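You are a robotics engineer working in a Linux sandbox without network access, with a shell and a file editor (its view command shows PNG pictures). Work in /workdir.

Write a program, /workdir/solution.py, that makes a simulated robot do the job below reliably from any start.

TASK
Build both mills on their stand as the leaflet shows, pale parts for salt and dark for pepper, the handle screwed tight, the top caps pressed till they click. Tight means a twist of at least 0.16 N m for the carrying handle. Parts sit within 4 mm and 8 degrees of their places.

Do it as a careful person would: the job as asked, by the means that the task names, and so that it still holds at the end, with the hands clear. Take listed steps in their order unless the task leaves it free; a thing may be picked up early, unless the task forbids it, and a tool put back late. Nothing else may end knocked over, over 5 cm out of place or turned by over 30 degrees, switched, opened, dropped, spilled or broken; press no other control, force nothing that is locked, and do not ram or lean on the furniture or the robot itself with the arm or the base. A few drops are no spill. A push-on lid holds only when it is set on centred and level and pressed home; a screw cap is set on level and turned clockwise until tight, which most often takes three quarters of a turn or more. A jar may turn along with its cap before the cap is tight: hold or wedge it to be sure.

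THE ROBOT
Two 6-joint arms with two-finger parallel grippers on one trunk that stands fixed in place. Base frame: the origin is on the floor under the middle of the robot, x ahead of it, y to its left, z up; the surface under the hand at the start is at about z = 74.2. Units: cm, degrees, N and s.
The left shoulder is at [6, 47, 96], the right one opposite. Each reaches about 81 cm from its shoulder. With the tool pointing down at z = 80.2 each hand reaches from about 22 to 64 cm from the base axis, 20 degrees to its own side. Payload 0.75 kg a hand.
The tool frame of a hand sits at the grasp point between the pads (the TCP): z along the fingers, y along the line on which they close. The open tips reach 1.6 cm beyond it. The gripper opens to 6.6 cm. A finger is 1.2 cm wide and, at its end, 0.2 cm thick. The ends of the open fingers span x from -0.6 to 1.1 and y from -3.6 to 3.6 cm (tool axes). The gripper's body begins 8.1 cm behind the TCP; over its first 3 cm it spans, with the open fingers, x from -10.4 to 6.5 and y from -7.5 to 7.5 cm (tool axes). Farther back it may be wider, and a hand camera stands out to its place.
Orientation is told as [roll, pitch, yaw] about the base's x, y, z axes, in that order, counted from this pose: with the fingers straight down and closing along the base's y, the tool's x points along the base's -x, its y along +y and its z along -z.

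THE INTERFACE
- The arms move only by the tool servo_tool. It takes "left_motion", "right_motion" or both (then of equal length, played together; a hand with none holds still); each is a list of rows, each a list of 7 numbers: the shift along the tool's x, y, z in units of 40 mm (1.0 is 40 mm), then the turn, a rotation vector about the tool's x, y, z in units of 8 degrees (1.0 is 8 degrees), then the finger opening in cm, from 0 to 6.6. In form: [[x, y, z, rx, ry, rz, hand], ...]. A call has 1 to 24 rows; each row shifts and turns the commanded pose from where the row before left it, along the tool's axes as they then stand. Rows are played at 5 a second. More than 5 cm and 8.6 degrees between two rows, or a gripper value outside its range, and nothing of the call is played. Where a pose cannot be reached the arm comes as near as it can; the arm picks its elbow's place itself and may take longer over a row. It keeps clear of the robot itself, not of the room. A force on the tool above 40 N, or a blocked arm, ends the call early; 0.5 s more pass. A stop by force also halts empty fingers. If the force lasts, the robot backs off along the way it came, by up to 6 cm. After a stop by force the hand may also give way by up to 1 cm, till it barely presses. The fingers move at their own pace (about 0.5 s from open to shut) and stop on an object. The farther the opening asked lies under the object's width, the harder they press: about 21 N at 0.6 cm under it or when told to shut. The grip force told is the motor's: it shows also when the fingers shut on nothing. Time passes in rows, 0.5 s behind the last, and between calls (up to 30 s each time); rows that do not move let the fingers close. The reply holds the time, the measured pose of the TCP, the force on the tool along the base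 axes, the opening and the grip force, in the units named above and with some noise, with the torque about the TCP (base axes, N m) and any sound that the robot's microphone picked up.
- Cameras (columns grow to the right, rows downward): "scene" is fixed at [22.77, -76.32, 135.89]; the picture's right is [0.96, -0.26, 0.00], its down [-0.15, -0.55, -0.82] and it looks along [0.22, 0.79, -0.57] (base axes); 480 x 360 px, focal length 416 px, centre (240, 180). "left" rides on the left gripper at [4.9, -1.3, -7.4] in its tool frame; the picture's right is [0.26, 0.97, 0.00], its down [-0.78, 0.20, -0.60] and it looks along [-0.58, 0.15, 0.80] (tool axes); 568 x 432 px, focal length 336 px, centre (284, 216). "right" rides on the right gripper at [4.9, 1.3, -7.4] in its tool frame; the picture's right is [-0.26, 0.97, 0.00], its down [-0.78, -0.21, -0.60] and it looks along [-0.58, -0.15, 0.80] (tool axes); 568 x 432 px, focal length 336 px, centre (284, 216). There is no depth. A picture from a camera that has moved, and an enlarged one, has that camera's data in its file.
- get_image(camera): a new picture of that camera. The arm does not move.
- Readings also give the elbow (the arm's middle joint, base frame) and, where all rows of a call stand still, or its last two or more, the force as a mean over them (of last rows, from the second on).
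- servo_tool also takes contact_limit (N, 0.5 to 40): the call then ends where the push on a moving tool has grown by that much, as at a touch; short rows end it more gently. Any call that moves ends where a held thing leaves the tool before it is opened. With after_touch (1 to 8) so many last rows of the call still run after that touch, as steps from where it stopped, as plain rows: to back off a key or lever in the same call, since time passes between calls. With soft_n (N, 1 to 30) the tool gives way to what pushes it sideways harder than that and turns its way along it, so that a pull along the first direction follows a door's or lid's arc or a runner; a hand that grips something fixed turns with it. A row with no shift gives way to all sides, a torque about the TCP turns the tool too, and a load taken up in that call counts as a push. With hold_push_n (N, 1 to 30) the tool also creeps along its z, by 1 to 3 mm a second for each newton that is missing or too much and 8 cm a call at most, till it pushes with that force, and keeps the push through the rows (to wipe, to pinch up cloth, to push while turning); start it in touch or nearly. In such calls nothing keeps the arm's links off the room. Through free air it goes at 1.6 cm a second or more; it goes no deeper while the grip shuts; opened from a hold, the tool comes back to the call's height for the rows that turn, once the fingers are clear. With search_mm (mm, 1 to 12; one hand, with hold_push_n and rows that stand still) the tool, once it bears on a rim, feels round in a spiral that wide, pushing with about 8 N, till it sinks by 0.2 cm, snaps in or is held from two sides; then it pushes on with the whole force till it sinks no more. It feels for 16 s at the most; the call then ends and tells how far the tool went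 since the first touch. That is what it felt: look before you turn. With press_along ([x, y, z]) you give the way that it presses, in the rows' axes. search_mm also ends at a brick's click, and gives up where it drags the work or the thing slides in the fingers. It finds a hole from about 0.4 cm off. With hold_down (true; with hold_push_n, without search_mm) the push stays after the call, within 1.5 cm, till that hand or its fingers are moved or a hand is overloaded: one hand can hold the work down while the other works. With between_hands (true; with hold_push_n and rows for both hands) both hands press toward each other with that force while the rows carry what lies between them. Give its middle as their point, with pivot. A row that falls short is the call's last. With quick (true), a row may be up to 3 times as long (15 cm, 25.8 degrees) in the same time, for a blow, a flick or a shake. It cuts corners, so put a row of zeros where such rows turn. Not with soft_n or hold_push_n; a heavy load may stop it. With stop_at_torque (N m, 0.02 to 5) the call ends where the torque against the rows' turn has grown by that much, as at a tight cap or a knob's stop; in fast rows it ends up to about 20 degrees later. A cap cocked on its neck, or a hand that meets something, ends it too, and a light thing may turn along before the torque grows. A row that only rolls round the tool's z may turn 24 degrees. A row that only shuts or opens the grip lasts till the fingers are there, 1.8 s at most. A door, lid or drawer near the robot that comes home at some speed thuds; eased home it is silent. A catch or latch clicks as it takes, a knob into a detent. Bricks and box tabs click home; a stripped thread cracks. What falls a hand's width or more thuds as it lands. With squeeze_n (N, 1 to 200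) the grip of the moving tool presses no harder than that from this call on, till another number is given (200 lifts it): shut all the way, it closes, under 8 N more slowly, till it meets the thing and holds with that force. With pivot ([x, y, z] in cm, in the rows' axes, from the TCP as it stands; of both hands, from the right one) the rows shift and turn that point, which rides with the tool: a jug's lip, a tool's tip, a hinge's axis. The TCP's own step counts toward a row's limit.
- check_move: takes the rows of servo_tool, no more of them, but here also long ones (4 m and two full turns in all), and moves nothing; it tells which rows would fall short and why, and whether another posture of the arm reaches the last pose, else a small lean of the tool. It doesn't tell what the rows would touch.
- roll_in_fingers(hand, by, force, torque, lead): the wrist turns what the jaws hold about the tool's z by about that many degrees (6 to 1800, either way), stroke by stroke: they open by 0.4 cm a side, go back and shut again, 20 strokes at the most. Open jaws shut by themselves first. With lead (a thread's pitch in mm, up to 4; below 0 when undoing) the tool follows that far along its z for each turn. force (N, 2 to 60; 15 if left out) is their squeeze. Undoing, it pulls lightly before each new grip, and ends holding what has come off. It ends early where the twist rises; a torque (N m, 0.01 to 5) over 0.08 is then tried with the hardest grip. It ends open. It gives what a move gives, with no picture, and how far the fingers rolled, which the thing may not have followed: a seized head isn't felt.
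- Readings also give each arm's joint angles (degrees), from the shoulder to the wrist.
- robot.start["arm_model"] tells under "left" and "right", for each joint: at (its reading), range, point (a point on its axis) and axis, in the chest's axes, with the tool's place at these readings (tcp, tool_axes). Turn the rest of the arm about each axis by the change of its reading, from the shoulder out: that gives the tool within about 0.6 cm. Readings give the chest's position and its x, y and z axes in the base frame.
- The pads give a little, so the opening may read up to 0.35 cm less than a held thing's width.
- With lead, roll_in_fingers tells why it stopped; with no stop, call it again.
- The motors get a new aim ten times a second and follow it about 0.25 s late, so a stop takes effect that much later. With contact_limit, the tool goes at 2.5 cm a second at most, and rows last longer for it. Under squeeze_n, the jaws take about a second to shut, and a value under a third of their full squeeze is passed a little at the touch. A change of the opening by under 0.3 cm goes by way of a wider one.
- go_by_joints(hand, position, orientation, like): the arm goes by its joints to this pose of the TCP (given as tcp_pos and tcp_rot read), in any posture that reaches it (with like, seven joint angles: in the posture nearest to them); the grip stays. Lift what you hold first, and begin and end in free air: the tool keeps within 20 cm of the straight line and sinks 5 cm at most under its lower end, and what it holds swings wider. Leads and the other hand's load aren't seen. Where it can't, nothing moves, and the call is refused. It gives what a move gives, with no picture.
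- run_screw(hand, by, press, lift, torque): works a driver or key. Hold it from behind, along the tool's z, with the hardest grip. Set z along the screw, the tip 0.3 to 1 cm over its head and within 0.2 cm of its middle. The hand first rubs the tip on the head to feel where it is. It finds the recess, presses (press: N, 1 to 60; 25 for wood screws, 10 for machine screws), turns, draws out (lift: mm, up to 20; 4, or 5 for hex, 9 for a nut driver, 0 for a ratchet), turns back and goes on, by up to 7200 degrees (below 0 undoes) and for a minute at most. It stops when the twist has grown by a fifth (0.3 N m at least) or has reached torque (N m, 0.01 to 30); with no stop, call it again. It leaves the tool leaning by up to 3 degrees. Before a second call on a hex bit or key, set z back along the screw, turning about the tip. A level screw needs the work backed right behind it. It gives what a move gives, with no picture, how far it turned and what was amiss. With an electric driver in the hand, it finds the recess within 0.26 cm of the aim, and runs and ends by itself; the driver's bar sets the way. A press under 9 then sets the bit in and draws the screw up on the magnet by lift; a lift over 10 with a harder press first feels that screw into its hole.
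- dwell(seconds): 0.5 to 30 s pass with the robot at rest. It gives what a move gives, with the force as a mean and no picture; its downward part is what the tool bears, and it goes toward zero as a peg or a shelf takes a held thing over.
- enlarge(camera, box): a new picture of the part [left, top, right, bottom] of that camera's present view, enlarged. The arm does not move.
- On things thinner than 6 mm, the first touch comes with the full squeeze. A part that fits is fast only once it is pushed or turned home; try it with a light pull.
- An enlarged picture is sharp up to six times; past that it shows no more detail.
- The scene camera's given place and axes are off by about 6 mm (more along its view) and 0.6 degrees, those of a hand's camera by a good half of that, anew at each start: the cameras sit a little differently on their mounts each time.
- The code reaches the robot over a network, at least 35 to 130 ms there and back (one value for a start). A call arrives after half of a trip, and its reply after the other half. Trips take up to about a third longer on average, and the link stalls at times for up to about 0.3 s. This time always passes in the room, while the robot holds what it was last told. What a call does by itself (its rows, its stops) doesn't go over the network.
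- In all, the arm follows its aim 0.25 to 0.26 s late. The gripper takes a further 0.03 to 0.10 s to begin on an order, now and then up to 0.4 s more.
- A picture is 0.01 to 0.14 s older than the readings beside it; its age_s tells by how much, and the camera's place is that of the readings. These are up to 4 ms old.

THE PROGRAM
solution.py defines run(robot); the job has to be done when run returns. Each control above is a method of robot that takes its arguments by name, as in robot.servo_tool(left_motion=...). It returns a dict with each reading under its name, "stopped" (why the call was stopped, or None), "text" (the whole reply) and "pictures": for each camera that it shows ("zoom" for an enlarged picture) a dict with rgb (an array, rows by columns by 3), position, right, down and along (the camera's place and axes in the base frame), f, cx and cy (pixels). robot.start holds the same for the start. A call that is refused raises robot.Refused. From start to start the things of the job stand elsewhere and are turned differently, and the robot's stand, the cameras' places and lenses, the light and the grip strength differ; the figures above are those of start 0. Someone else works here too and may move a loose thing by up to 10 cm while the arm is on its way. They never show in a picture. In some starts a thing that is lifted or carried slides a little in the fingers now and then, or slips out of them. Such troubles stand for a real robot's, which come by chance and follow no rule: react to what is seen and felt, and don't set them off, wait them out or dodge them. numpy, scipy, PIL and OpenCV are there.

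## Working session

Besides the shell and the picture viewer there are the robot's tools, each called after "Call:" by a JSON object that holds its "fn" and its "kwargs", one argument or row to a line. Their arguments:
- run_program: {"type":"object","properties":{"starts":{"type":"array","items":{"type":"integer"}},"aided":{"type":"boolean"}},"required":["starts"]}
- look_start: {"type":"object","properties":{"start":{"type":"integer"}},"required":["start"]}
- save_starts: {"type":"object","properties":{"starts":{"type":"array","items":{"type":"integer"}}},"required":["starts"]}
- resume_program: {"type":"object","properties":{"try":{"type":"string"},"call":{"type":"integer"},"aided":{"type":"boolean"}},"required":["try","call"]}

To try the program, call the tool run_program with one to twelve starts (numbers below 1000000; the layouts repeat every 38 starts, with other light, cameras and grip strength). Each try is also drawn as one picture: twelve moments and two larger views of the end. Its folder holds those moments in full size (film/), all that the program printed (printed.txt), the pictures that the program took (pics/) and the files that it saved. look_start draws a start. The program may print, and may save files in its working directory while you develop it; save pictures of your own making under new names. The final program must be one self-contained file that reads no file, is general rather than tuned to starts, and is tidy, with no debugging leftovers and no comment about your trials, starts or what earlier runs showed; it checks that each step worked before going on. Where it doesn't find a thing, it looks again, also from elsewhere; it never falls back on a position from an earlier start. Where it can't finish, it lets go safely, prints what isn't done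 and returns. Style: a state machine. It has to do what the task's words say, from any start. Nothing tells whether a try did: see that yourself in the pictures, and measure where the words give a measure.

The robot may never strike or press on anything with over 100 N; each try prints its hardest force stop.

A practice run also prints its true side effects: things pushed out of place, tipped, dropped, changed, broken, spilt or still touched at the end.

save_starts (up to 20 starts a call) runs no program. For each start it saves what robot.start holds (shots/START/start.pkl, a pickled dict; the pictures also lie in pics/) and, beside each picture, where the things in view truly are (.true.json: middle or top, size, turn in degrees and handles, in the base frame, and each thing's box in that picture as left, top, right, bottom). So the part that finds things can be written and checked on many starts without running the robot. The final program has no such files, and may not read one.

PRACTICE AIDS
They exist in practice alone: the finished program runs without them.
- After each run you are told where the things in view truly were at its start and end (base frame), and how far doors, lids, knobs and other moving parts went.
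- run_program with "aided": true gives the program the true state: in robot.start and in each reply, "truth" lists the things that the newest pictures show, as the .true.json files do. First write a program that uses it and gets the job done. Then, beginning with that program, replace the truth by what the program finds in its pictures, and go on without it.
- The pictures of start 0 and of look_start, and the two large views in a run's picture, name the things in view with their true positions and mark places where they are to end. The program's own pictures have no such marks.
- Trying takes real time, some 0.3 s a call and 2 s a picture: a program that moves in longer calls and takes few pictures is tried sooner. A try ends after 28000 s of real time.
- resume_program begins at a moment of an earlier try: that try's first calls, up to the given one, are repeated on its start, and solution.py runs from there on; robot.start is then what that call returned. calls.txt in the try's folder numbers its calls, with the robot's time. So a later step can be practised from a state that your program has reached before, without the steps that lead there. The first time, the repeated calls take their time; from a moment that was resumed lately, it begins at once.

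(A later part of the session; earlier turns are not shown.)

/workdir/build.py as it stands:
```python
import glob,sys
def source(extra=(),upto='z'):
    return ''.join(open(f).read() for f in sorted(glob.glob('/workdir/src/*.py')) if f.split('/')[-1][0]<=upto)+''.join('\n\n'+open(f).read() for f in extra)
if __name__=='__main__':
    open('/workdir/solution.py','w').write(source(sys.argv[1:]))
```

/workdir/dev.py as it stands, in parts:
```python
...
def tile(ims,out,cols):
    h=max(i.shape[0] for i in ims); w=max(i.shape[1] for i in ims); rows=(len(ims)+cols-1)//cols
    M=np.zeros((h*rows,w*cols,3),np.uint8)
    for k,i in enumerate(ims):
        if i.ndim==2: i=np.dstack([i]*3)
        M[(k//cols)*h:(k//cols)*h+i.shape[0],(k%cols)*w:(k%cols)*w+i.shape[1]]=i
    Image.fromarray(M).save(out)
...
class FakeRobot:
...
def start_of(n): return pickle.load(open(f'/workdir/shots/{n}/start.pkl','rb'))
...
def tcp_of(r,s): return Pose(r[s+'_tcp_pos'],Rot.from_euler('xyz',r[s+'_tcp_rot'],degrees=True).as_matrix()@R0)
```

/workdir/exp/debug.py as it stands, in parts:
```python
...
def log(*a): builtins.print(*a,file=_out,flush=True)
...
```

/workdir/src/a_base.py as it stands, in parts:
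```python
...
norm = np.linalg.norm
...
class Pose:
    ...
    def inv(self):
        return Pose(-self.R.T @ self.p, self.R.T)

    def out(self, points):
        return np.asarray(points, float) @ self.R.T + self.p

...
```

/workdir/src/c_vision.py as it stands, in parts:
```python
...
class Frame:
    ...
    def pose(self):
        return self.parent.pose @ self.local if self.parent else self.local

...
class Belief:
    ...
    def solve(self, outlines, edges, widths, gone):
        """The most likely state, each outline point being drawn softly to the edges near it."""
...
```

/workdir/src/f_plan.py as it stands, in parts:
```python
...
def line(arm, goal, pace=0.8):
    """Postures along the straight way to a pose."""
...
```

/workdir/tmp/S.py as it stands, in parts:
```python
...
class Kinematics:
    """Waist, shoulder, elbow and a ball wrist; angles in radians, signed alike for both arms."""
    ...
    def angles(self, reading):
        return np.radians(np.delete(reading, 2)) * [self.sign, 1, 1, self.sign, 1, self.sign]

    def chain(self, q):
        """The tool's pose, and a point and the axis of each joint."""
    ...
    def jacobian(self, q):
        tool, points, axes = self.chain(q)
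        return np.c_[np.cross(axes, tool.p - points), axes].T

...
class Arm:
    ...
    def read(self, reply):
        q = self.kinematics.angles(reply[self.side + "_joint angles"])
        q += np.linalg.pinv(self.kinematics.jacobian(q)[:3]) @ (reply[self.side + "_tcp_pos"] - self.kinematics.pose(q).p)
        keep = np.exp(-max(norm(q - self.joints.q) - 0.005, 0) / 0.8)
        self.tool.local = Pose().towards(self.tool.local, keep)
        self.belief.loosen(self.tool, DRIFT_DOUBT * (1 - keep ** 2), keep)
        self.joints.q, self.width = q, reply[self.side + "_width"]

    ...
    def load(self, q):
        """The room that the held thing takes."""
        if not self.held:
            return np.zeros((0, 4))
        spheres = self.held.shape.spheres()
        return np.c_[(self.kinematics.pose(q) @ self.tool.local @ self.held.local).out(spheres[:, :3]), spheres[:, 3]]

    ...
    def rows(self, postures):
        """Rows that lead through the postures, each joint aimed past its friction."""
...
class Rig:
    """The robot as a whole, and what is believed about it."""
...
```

View /workdir/tmp/m.png

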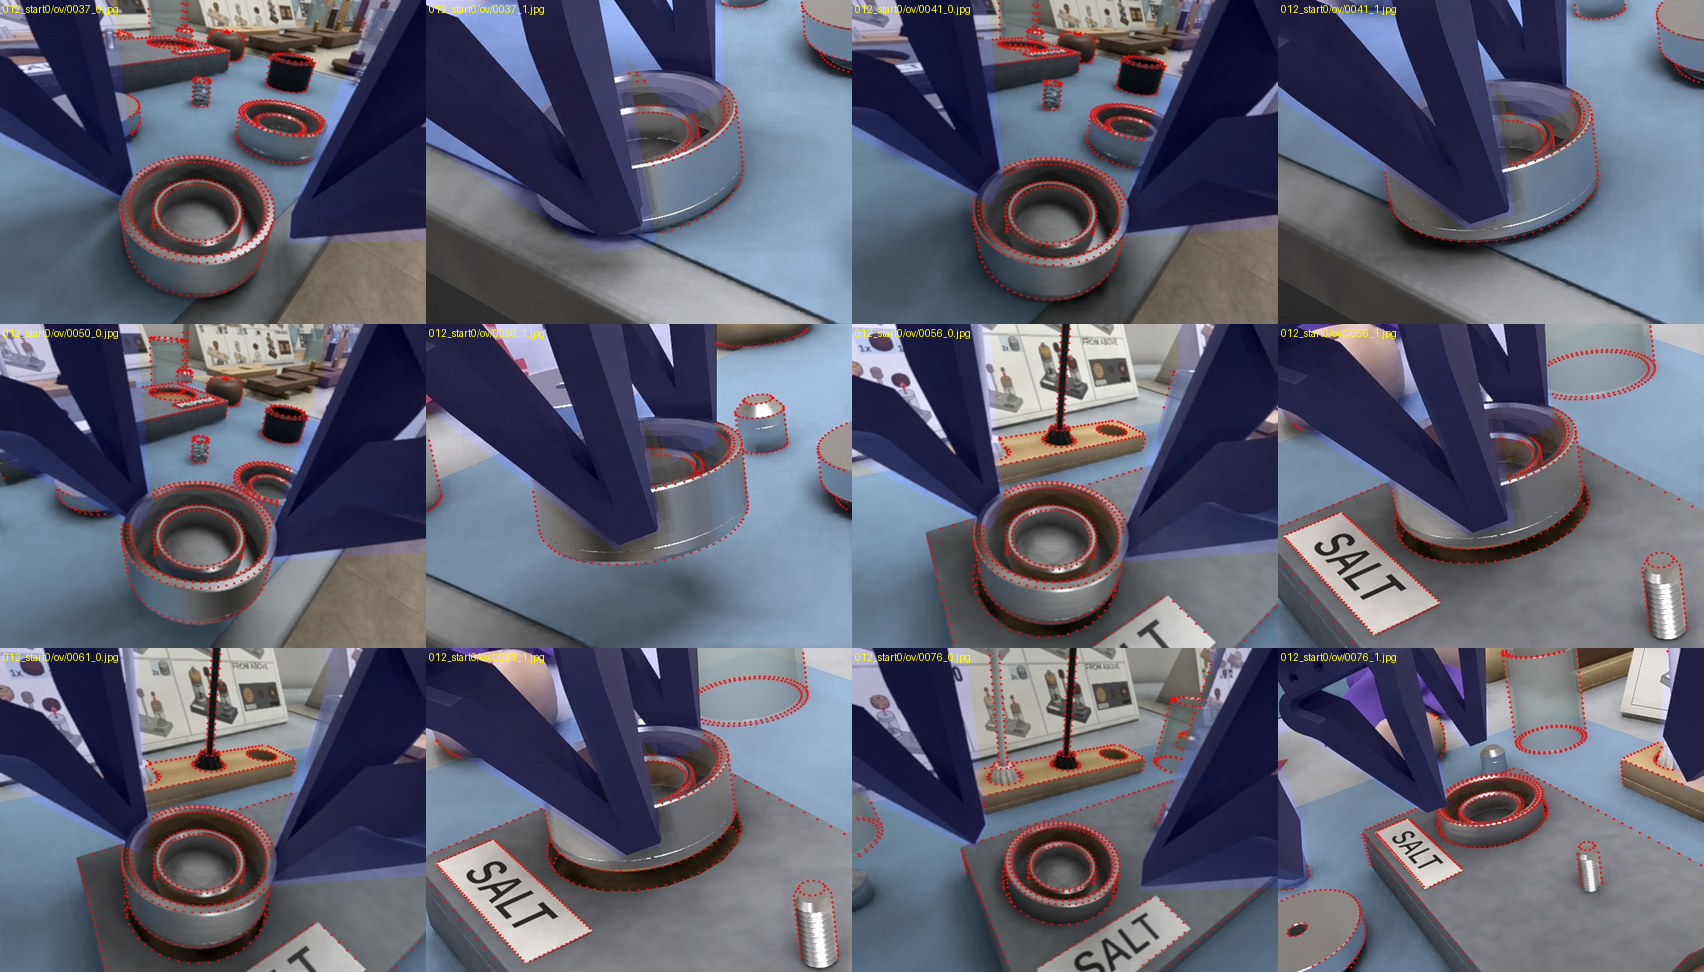

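```bash
cd /workdir && cat > t12.py <<'EOF'
from dev import *
import sys,glob
M=[m for f in sys.argv[1:] for m in pickle.load(open(f+'/moves.pkl','rb'))]
st=start_of(0); rig=Rig(FakeRobot(st)); ims=[]
for j in range(6):
    im=np.full((330,500,3),255,np.uint8)
    for k in np.arange(-1,1.1,.25): cv2.line(im,(0,int(165-k*150)),(500,int(165-k*150)),(220,220,220) if k else (0,0,0))
    for k in (-10,-3,-1,-.3,-.1,0,.1,.3,1,3,10): x=int(250+50*np.arcsinh(k/.2)); cv2.line(im,(x,0),(x,330),(220,220,220) if k else (0,0,0))
    for side,n,q0,a0,P,q1,a1,t in M:
        P=np.vstack([q0,P]); d=np.degrees(P[-1]-P[max(-4,-len(P))])[j]; e=np.degrees(q1-P[-1])[j]
        cv2.circle(im,(int(250+50*np.arcsinh(np.clip(d,-14,14)/.2)),int(165-e*150)),2,(255,0,0) if len(P)==2 else (0,0,255) if side=='left' else (0,160,0),-1)
    ims.append(im)
tile(ims,'tmp/m.png',3)
EOF
python3 t12.py runs/011_start0 runs/012_start0 runs/012_start1; grep -A9 'see 61' runs/012_start0/out.txt | cut -c1-150; grep settle runs/012_start1/out.txt
```

```text
   see 61 foot:0.60(373)/0.67(175) stand:0.53(104)/0.71(271) moved [ 0.02 -0.01 -0.  ] tilt 0.2 true [50.0, 1.9, 77.9] tilt 1 err [ 0.08  0.12 -0.08]
      play 63 l 1 err [-0.16  0.19 -0.39] [ 0.02  0.06  0.56 -0.02 -0.15  0.2 ] F [12.0, -13.1, -3.3] M [0.17, 0.27, 0.04] w 5.06 21.4
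      play 64 l 1 err [ 0.15 -0.21  0.22] [ 0.01  0.19 -0.72 -0.18  0.16  0.06] F [-2.8, 1.8, -4.3] M [0.25, 0.08, 0.0] w 5.06 21.3
      play 65 l 1 err [-0.12  0.07 -0.21] [ 0.   -0.03  0.45 -0.15 -0.27  0.04] F [8.6, -10.1, -3.7] M [-0.21, -0.18, -0.04] w 5.06 20.8
      play 66 l 1 err [ 0.31 -0.18  0.3 ] [ 0.01  0.1  -0.62  0.35 -0.18 -0.17] F [9.4, -10.8, -3.1] M [0.19, 0.29, 0.04] w 5.06 20.2
      play 67 l 1 err [-0.1   0.07 -0.21] [ 0.01  0.    0.37 -0.12 -0.22  0.06] F [5.0, -5.5, -1.1] M [-0.22, -0.26, -0.08] w 5.06 21.0
      play 68 l 1 err [ 0.07 -0.06  0.14] [ 0.02  0.08 -0.42 -0.07  0.28  0.37] F [2.5, -2.1, -2.0] M [0.28, 0.16, 0.02] w 5.06 20.8
      play 69 l 1 err [-0.11  0.05 -0.31] [-0.01  0.01  0.6  -0.12 -0.58  0.14] F [2.0, -2.2, -2.0] M [-0.02, -0.14, -0.05] w 5.06 21.0
      play 70 l 1 err [ 0.09 -0.16  0.28] [-0.01  0.13 -0.81 -0.13  0.58  0.14] F [-6.1, 8.0, -2.5] M [-0.26, -0.19, 0.0] w 5.06 20.7
   settle 62 +8 [ 0.08 -0.07  0.02] -> [ 0.09 -0.16  0.28] [-0.09  0.01 -0.13] False
   settle 30 +1 [ 0.11 -0.1   0.08] -> [-0.02  0.02 -0.03] [ 0.28  0.03 -0.17] True
   settle 53 +8 [0.16 0.06 0.15] -> [-0.04 -0.07 -0.02] [-0.06  0.07 -0.05] False
   settle 64 +2 [ 0.06 -0.12  0.06] -> [-0.02  0.03  0.02] [0.1  0.04 0.07] True
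   settle 80 +0 [-0.02 -0.01 -0.  ] -> [-0.02 -0.01 -0.  ] [-0.21  0.01 -0.13] True
   settle 102 +4 [0.15 0.12 0.3 ] -> [-0.04  0.01 -0.01] [-0.08  0.15  0.17] True
   settle 109 +8 [0.09 0.13 0.09] -> [0.17 0.15 0.2 ] [ 0.1  -0.23 -0.13] False
```

View /workdir/tmp/m.png

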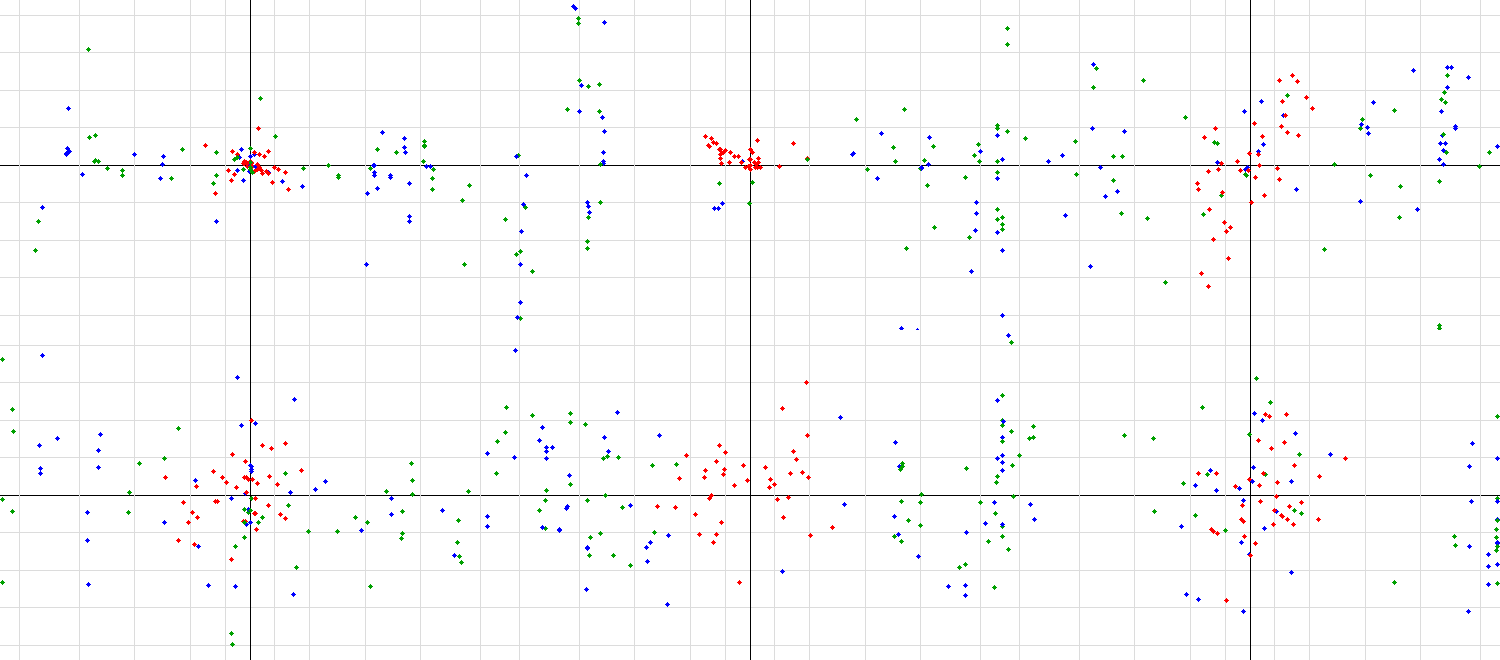

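```bash
cd /workdir && cat > t13.py <<'EOF'
from dev import *
import re
st=start_of(0); Ks={s:Kinematics(st['arm_model'][s],np.array(st['chest position'])) for s in('left','right')}
D=[]
def tau(K,q,F,M): return K.jacobian(q).T@np.r_[np.array(F)/100,M]
def levers(K,q):
    t,p,a=K.chain(q); u=np.array([np.cos(q[0]),np.sin(q[0]),0]); return [(x-K.shoulder)@u for x in (p[2],p[3],t.p)]
for n in (0,5):
    LOG=pickle.load(open(f'runs/010_start{n}/log.pkl','rb'))
    for s in Ks:
        last=None
        for tag,c,r in LOG:
            q=Ks[s].angles(r[s+'_joint angles'])
            if last is not None and tag[0]!='dwell': D.append((q,np.degrees(q-last),tau(Ks[s],q,r[s+'_ft_force'],r[s+'_ft_torque']),np.degrees(c[s]-q),levers(Ks[s],q),0))
            last=q
for run in ('011_start0','012_start0','012_start1'):
    W={int(m[0]):(eval(m[1]),eval(m[2])) for m in re.findall(r'play (\d+) .*? F (\[.*?\]) M (\[.*?\])',open(f'runs/{run}/out.txt').read())}
    for s,n,q0,a0,P,q1,a1,t in pickle.load(open(f'runs/{run}/moves.pkl','rb')):
        P=np.vstack([q0,P]); d=np.degrees(q1-P[max(-4,-len(P))])
        D.append((q1,d,tau(Ks[s],q1,*W[n]),np.degrees(a1-q1),levers(Ks[s],q1),1))
Q,Dq,T,L,R,src=[np.array(x) for x in zip(*D)]
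ims=[]
def plot(x,y,c,xs,ys):
    im=np.full((250,250,3),255,np.uint8); cv2.line(im,(0,125),(250,125),(0,0,0)); cv2.line(im,(0,0),(0,250),(0,0,0))
    for a,b,k in zip(x,y,c): cv2.circle(im,(int((a-xs[0])/(xs[1]-xs[0])*250),int(125-b/ys*125)),1,k,-1)
    ims.append(im)
YS=(1.5,10,4,.6,1,.3)
col=lambda j:[(255,0,0) if d>.25 else (0,0,255) if d<-.25 else (190,190,190) for d in Dq[:,j]]
for j in range(6): m=src==0; plot(L[m,j],T[m,j],np.array(col(j))[m].tolist(),(-2,2),YS[j])
for j in range(6):
    x=(R[:,2],R[:,1],R[:,1]-R[:,0],R[:,2]-R[:,1],R[:,2]-R[:,1],R[:,2]-R[:,1])[j]; plot(x,T[:,j],col(j),((20,70),(10,60),(0,32),(-10,20),(-10,20),(-10,20))[j],YS[j])
tile(ims,'tmp/m.png',6)
for j in range(6):
    m=src==0; A=np.c_[T[m,j],np.ones(m.sum()),R[m]-R[m].mean(0)]; c=np.linalg.lstsq(A,L[m,j],rcond=None)[0]; print(j,c,np.std(A@c-L[m,j]))
EOF
python3 t13.py
```

```text
0 [-0.13  0.05  0.   -0.04  0.03] 0.15216019254375762
1 [-0.33 -0.24  0.11  0.2  -0.24] 0.4096187652661009
2 [-0.14  0.05  0.11  0.01 -0.07] 0.19233272087739786
3 [ 0.18 -0.26 -0.11  0.25 -0.13] 1.2018301558739783
4 [-0.17 -0.27 -0.02  0.01 -0.  ] 0.22525488214885173
5 [-5.27  0.34  0.15 -0.29  0.13] 1.0392591702864467
```

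View /workdir/tmp/m.png

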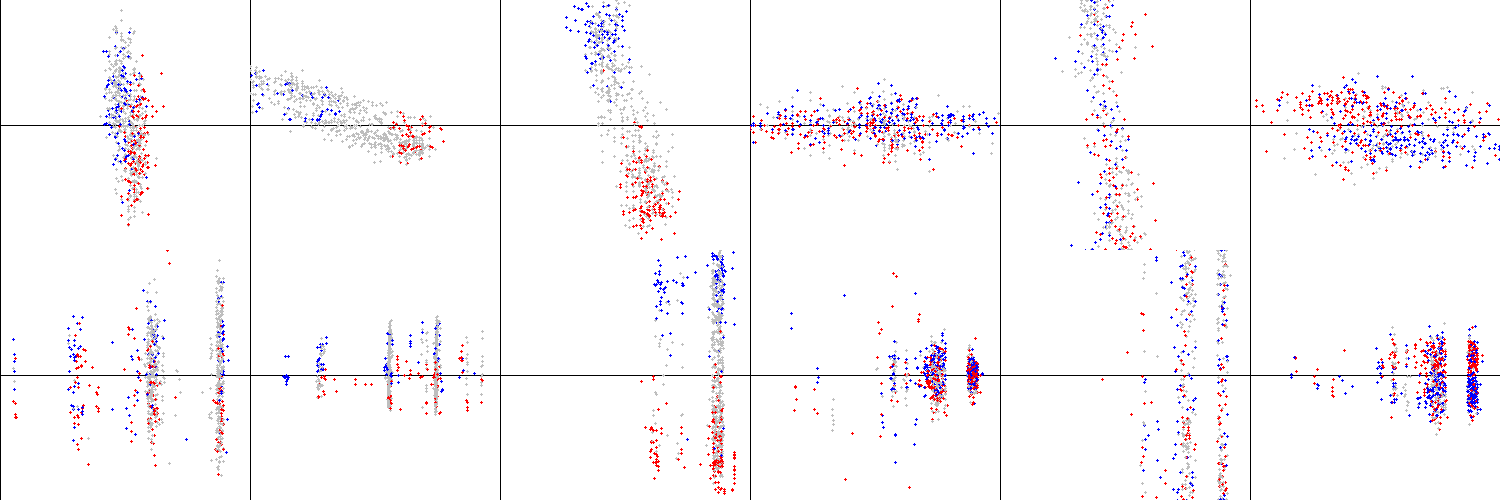

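```bash
cd /workdir && cat > t14.py <<'EOF'
from dev import *
import re
D=[]
def levers(K,q):
    t,p,a=K.chain(q); u=np.array([np.cos(q[0]),np.sin(q[0]),0]); return [(x-K.shoulder)@u for x in (p[2],p[3],t.p)]
for run in ('011_start0','012_start0','012_start1'):
    st=start_of(int(run.split('start')[1])); rig=Rig(FakeRobot(st)); cmd={a.side:tcp_of(st,a.side) for a in rig.arms}
    for s,n,q0,a0,P,q1,a1,t in pickle.load(open(f'runs/{run}/moves.pkl','rb')):
        a=rig.arms[s=='right']; a.joints.q=q0; a.aim=a0; a.rows(P); K=a.kinematics
        cmd[s]=cmd[s]@K.pose(a0).inv()@K.pose(a.aim)
        if norm(q1-P[-1])>0.15: break
        P=np.vstack([q0,P]); d=np.degrees(q1-P[max(-4,-len(P))])
        D.append((q1,d,np.degrees(K.solve(cmd[s])-q1),levers(K,q1),len(P)))
for n in (0,5):
    st=start_of(n); LOG=pickle.load(open(f'runs/010_start{n}/log.pkl','rb'))
    for a in Rig(FakeRobot(st)).arms:
        last=None; K=a.kinematics
        for tag,c,r in LOG:
            q=K.angles(r[a.side+'_joint angles'])
            if last is not None and tag[0]=='rand': D.append((q,np.degrees(q-last),np.degrees(c[a.side]-q),levers(K,q),3))
            last=q
Q,Dq,L,R,N=[np.array(x) for x in zip(*D)]
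ims=[]
def plot(x,y,c,xs,ys):
    im=np.full((400,500,3),255,np.uint8)
    for k in np.arange(-2,2.1,.5): cv2.line(im,(0,int(200-k/ys*200)),(500,int(200-k/ys*200)),(220,220,220) if k else (0,0,0))
    for a,b,k,n in zip(x,y,c,N): cv2.circle(im,(int((a-xs[0])/(xs[1]-xs[0])*500),int(200-b/ys*200)),3,k,-1 if n>2 else 1)
    ims.append(im)
col=lambda j:[(255,0,0) if d>.25 else (0,0,255) if d<-.25 else (190,190,190) for d in Dq[:,j]]
for j in (0,1,2,4):
    x=(R[:,2],R[:,1],R[:,2]-R[:,0],0,R[:,2]-R[:,1])[j]; plot(x,L[:,j],col(j),((20,70),(10,60),(15,50),0,(-10,20))[j],(1,2.4,1.2,0,1.2)[j])
    for sg in (1,-1):
        m=(Dq[:,j]*sg>.25)&(N>2); A=np.c_[np.ones(m.sum()),R[m,0],R[m,1]-R[m,0],R[m,2]-R[m,1]]; c=np.linalg.lstsq(A,L[m,j],rcond=None)[0]; print(j,sg,m.sum(),c*[1,10,10,10],np.std(A@c-L[m,j]),L[m,j].std())
tile(ims,'tmp/m.png',4)
EOF
python3 t14.py
```

```text
0 1 112 [ 0.84  0.06 -0.28  0.02] 0.14207933867938635 0.1789848768572658
0 -1 112 [ 0.62  0.08 -0.32  0.02] 0.16354971618072392 0.20030107768104735
1 1 82 [ 1.53 -0.15 -0.18 -0.16] 0.27786337362377167 0.31865727956355877
1 -1 85 [ 0.17 -0.51 -0.28 -0.18] 0.25272314731031525 0.6426404232827276
2 1 116 [ 0.8   0.09 -0.15 -0.07] 0.21596517192756026 0.23813455340192402
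2 -1 98 [-0.01  0.16 -0.29  0.1 ] 0.30170331304671416 0.33363095445285246
4 1 119 [ 0.3  -0.13  0.05 -0.23] 0.24670073278576177 0.31475066967167514
4 -1 137 [-0.7  -0.1   0.2  -0.13] 0.26358805299212074 0.28635139116832575
```

View /workdir/tmp/m.png

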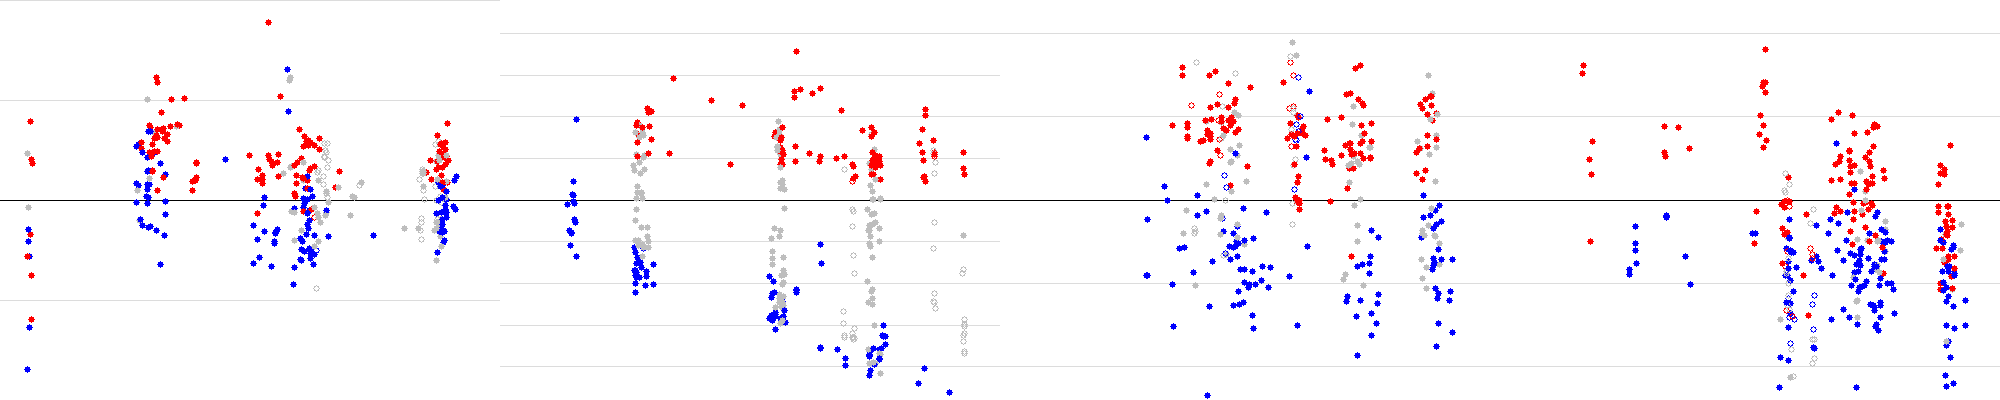

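```bash
cd /workdir && ls && wc -l src/*.py exp/*.py && cat build.py
```

```text
build.py
dev.py
exp
lib0.py
mont.py
pics
runs
shots
solution.py
src
start0
t1.py
t10.py
t11.py
t12.py
t13.py
t14.py
t2.py
t3.py
t4.py
t5.py
t6.py
t7.py
t8.py
t9.py
tmp
   68 src/a_base.py
  180 src/b_shapes.py
  307 src/c_vision.py
   67 src/d_kin.py
  251 src/e_arm.py
  130 src/f_plan.py
  242 src/h_job.py
   27 exp/aided.py
   69 exp/debug.py
   28 exp/fric.py
   23 exp/r1.py
 1392 total
import glob,sys
def source(extra=(),upto='z'):
    return ''.join(open(f).read() for f in sorted(glob.glob('/workdir/src/*.py')) if f.split('/')[-1][0]<=upto)+''.join('\n\n'+open(f).read() for f in extra)
if __name__=='__main__':
    open('/workdir/solution.py','w').write(source(sys.argv[1:]))
```

```bash
cd /workdir && cat src/a_base.py src/b_shapes.py
```

```text
from collections import namedtuple
from itertools import product

import cv2
import numpy as np
from scipy.spatial.distance import cdist
from scipy.spatial.transform import Rotation

UP = np.array([0.0, 0.0, 1.0])
TABLE = 74.15

norm = np.linalg.norm


def unit(v):
    return v / np.maximum(norm(v, axis=-1, keepdims=True), 1e-9)


def turn(rotvec):
    return cv2.Rodrigues(np.asarray(rotvec, float))[0]


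def rotvec(R):
    return Rotation.from_matrix(R).as_rotvec()


def turn_z(degrees):
    return turn(UP * np.radians(degrees))


def swing(a, b):
    """The shortest rotation vector that takes direction a to direction b."""
    axis = np.cross(a, b)
    return unit(axis) * np.arctan2(norm(axis), a @ b)


class Pose:
    """A rigid placement: rotation matrix R and origin p."""

    def __init__(self, p=(0, 0, 0), R=None):
        self.p = np.array(p, float)
        self.R = np.eye(3) if R is None else np.array(R, float)

    def __matmul__(self, other):
        return Pose(self.p + self.R @ other.p, self.R @ other.R)

    def inv(self):
        return Pose(-self.R.T @ self.p, self.R.T)

    def out(self, points):
        return np.asarray(points, float) @ self.R.T + self.p

    def into(self, points):
        return (np.asarray(points, float) - self.p) @ self.R

    def moved(self, step):
        """Shifted by step[:3] and turned about its origin by step[3:], in outer axes."""
        return Pose(self.p + step[:3], turn(step[3:]) @ self.R if len(step) > 3 else self.R)

    def minus(self, other):
        return np.r_[self.p - other.p, rotvec(self.R @ other.R.T)]

    def towards(self, other, share):
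        return self.moved(other.minus(self) * share)

    @property
    def axis(self):
        return self.R[:, 2]


# --------------------------------------------------------------------------------------
# Shapes of the kit's parts, in cm
# --------------------------------------------------------------------------------------

class Lathe:
    """A turned surface. Its profile (radius, height, is it a sharp edge) has the solid on its left."""

    def __init__(self, profile, at=(0, 0, 0), opaque=True):
        profile = np.array(profile, float)
        self.r, self.z, self.sharp = profile[:, 0], profile[:, 1], profile[:, 2] > 0
        self.at, self.opaque = np.array(at, float), opaque
        self.normal = unit(np.c_[np.diff(self.z), -np.diff(self.r)])

    def edges(self, eye, step):
        """Points and tangents of the creases and outlines that face the eye."""
        eye = eye - self.at
        far, bearing = np.hypot(eye[0], eye[1]), np.arctan2(eye[1], eye[0])
        points, tangents = [], []
        for i, (r, z) in enumerate(zip(self.r, self.z)):
            if r < 0.05:
                continue
            count = int(np.clip(2 * np.pi * r / step, 10, 72))
            a = (np.arange(count) + 0.5) * 2 * np.pi / count
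            sides = self.normal[max(i - 1, 0):i + 1]
            facing = sides[:, :1] * (far * np.cos(a) - r) + sides[:, 1:] * (eye[2] - z) > 0
            keep = facing.any(0) & (self.sharp[i] | ~facing.all(0))
            if not self.opaque and self.sharp[i]:
                keep[:] = True
            a = a[keep] + bearing
            points.append(np.c_[r * np.cos(a), r * np.sin(a), np.full(len(a), z)])
            tangents.append(np.c_[-np.sin(a), np.cos(a), np.zeros(len(a))])
        for i, (nr, nz) in enumerate(self.normal):
            cosine = (self.r[i] - nz * (eye[2] - self.z[i]) / nr) / far if nr > 0.05 else 2
            if abs(cosine) >= 1:
                continue
            dr, dz = self.r[i + 1] - self.r[i], self.z[i + 1] - self.z[i]
            count = int(np.clip(round(np.hypot(dr, dz) / step), 0, 40))
            t = (np.arange(count) + 0.5) / max(count, 1)
            for a in (bearing + np.arccos(cosine), bearing - np.arccos(cosine)):
                r = self.r[i] + dr * t
                points.append(np.c_[r * np.cos(a), r * np.sin(a), self.z[i] + dz * t])
                tangents.append(np.tile([dr * np.cos(a), dr * np.sin(a), dz], (count, 1)))
        return np.vstack(points) + self.at, np.vstack(tangents)

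    def hides(self, points, eye):
        if not self.opaque:
            return np.zeros(len(points), bool)
        p, d = points - self.at, unit(eye - points)
        reach = norm(eye - points, axis=1)[:, None]
        r0, z0 = self.r[:-1] - 0.02 * self.normal[:, 0], self.z[:-1] - 0.02 * self.normal[:, 1]
        dr, dz = np.diff(self.r), np.diff(self.z)
        dz = np.where(np.abs(dz) < 1e-3, 1e-3, dz)
        slope = dr / dz
        r_here, r_rate = r0 + slope * (p[:, 2:] - z0), slope * d[:, 2:]
        a = (d[:, :2] ** 2).sum(1)[:, None] - r_rate ** 2 + 1e-12
        b = (d[:, :2] * p[:, :2]).sum(1)[:, None] - r_here * r_rate
        c = (p[:, :2] ** 2).sum(1)[:, None] - r_here ** 2
        root = b * b - a * c
        hit = np.zeros(root.shape, bool)
        for sign in (-1, 1):
            t = (-b + sign * np.sqrt(np.maximum(root, 0))) / a
            share = (p[:, 2:] + t * d[:, 2:] - z0) / dz
            hit |= (root > 0) & (t > 0.12) & (t < reach) & (share > 0) & (share < 1)
        return hit.any(1)


class Block:
    """A box with round pockets (x, y, radius) in its top."""

    def __init__(self, low, high, pockets=()):
        self.low, self.high, self.pockets = np.array(low, float), np.array(high, float), pockets

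    def edges(self, eye, step):
        points, tangents = [np.zeros((0, 3))], [np.zeros((0, 3))]
        ends = np.array([self.low, self.high])
        facing = np.array([eye < self.low, eye > self.high])
        for k in range(3):
            i, j = (k + 1) % 3, (k + 2) % 3
            count = int(min((self.high[k] - self.low[k]) / step, 40))
            for a, b in np.ndindex(2, 2):
                on_floor = (i == 2 and a == 0) or (j == 2 and b == 0)
                if count and (facing[a, i] or facing[b, j]) and not on_floor:
                    line = np.empty((count, 3))
                    line[:, i], line[:, j] = ends[a, i], ends[b, j]
                    line[:, k] = np.linspace(self.low[k], self.high[k], count + 2)[1:-1]
                    points.append(line)
                    tangents.append(np.tile(np.eye(3)[k], (count, 1)))
        return np.vstack(points), np.vstack(tangents)

    def hides(self, points, eye):
        d = eye - points + 1e-9
        t0, t1 = (self.low + 0.04 - points) / d, (self.high - 0.04 - points) / d
        enter, leave = np.minimum(t0, t1).max(1), np.maximum(t0, t1).min(1)
        hit = (enter < leave) & (leave > 0) & (enter < 1) & (self.high[2] - self.low[2] > 0.1)
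        at_top = points + d * (self.high[2] - points[:, 2:]) / d[:, 2:]
        for x, y, radius in self.pockets:
            hit &= np.hypot(at_top[:, 0] - x, at_top[:, 1] - y) > radius + 0.02
        return hit


class Wires:
    """Straight edges that hide nothing."""

    def __init__(self, ends):
        self.ends = np.array(ends, float)

    def edges(self, eye, step):
        lines = [np.linspace(a, b, int(norm(b - a) / step) + 3)[1:-1] for a, b in self.ends]
        return np.vstack(lines), np.vstack([np.tile(line[-1] - line[0], (len(line), 1)) for line in lines])

    def hides(self, points, eye):
        return np.zeros(len(points), bool)


class Shape:
    """What a thing looks like (pieces) and the room it takes (bulk: radius, from, to, and for slabs half x, half y)."""

    def __init__(self, pieces, bulk):
        self.pieces, self.bulk = pieces, np.array([(*b, 0, 0)[:5] for b in bulk], float)
        self.radius, self.height = (self.bulk[:, 0] + norm(self.bulk[:, 3:], axis=1)).max(), self.bulk[:, 2].max()

    def distance(self, points):
        radius, bottom, top = self.bulk[:, :3].T
        out = norm(np.maximum(np.abs(points[:, None, :2]) - self.bulk[:, 3:], 0), axis=2) - radius
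        over = np.maximum(bottom - points[:, 2:], points[:, 2:] - top)
        return (np.hypot(np.maximum(out, 0), np.maximum(over, 0)) + np.minimum(np.maximum(out, over), 0)).min(1)

    def spheres(self):
        return np.array([(0, 0, z, radius) for radius, bottom, top in self.bulk[:, :3]
                         for z in np.linspace(bottom, top, int((top - bottom) / max(radius, 1)) + 3)[1:-1]])

    def edges(self, eye, step):
        found = [piece.edges(eye, step) for piece in self.pieces]
        return np.vstack([f[0] for f in found]), np.vstack([f[1] for f in found])

    def hides(self, points, eye):
        return np.any([piece.hides(points, eye) for piece in self.pieces], axis=0)


def turned(profile, bulk, opaque=True):
    return Shape([Lathe(profile, opaque=opaque)], bulk)


def pocketed(length, width, top, floor, pockets):
    return [Block((-length / 2, -width / 2, 0), (length / 2, width / 2, top), pockets)] + [
        Lathe([(r + 1, top, 0), (r, top, 1), (r, floor, 1), (0, floor, 0)], (x, y, 0), False) for x, y, r in pockets]


STAND_TOP, SEAT_FLOOR, SEAT_X, SEAT_Y = 2.2, 1.5, 7.5, 0.85
RACK_TOP, RACK_FLOOR, RACK_PITCH = 1.8, 0.6, 6.0

SHAPES = {
    "foot": turned([(0, 0, 0), (2.5, 0, 0), (2.6, 0.15, 0), (2.6, 1.8, 1), (2.42, 1.8, 1), (2.3, 1.68, 1), (2.3, 0.4, 0),
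                    (1.6, 0.4, 0), (1.6, 1.3, 1), (1.48, 1.3, 0), (1.4, 1.2, 1), (1.4, 0.4, 0), (0, 0.4, 0)], [(2.6, 0, 1.8)]),
    "spindle": turned([(0, 0, 0), (1.3, 0, 0), (1.3, 1.0, 0), (0.78, 2.4, 1), (0.3, 2.4, 0), (0.3, 13.45, 0),
                       (0.18, 13.6, 0), (0, 13.6, 0)], [(1.3, 0, 2.4), (0.3, 2.4, 13.6)]),
    "spring": turned([(0.55, 0, 0), (0.68, 0, 0), (0.68, 1.96, 1), (0.55, 1.96, 1), (0.55, 0, 0)], [(0.7, 0, 2.0)]),
    "ring": turned([(1.75, 0, 0), (2.2, 0, 0), (2.2, 2.65, 1), (2.05, 2.8, 0), (1.75, 2.8, 1), (1.75, 0, 0)],
                   [(2.2, 0, 2.8)]),
    "barrel": turned([(2.35, 0, 1), (2.6, 0, 1), (2.6, 7.0, 1), (2.35, 7.0, 1), (2.35, 0, 0)], [(2.6, 0, 7.0)], False),
    "collar": turned([(0.4, 0, 0), (2.2, 0, 0), (2.2, 0.6, 0), (2.6, 0.6, 0), (2.6, 1.58, 1), (0.4, 1.6, 1), (0.4, 0, 0)],
                     [(2.6, 0, 1.6)]),
    "head": turned([(0.4, 0, 0), (2.3, 0, 0), (2.6, 0.5, 0), (2.7, 1.2, 0), (2.7, 1.9, 0), (2.4, 2.7, 0), (1.8, 3.2, 0),
                    (0.4, 3.2, 1), (0.4, 0, 0)], [(2.7, 0, 3.2)]),
    "cap": turned([(0, 0, 0), (0.85, 0, 0), (0.85, 1.3, 1), (0.5, 1.7, 1), (0, 1.7, 0)], [(0.85, 0, 1.7)]),
    "handle": turned([(0, 0, 0), (1.4, 0, 0), (1.4, 1.5, 1), (1.1, 1.8, 1), (0.45, 1.8, 0), (0.45, 13.5, 0), (1.1, 13.5, 0),
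                      (1.5, 13.9, 0), (1.5, 16.1, 1), (1.1, 16.5, 0), (0, 16.5, 0)],
                     [(1.4, 0, 1.8), (0.45, 1.8, 13.5), (1.5, 13.5, 16.5)]),
    "stand": Shape(pocketed(22.4, 9.5, STAND_TOP, SEAT_FLOOR, [(x, SEAT_Y, 2.73) for x in (-SEAT_X, SEAT_X)])
                   + [Block((x - 3.05, -4.25, STAND_TOP), (x + 3.05, -2.45, STAND_TOP + 0.03)) for x in (-SEAT_X, SEAT_X)]
                   + [Lathe([(0.4, STAND_TOP, 0), (0.4, 3.8, 0), (0.28, 4.0, 1), (0, 4.0, 0)], at=(0, SEAT_Y, 0))],
                   [(0.3, 0, STAND_TOP, 10.9, 4.45), (1.25, STAND_TOP, 4.0)]),
    "rack": Shape(pocketed(17.0, 4.4, RACK_TOP, RACK_FLOOR, [(k * RACK_PITCH, 0, 1.45) for k in (-1, 0, 1)]),
                  [(0.3, 0, RACK_TOP, 8.2, 1.9)]),
    "open fingers": Shape([Wires([np.array(line) * [1, side, 1] for side in (-1, 1) for line in (
        [(0.84, 3.54, 1.6), (1.49, 4.81, -1.5)], [(-0.14, 3.3, 1.6), (-1.56, 3.68, -2.5)],
        [(0.95, 3.3, 1.6), (-0.1, 3.3, 1.6)])])], [(5.0, 0, 1.0)]),
}
```

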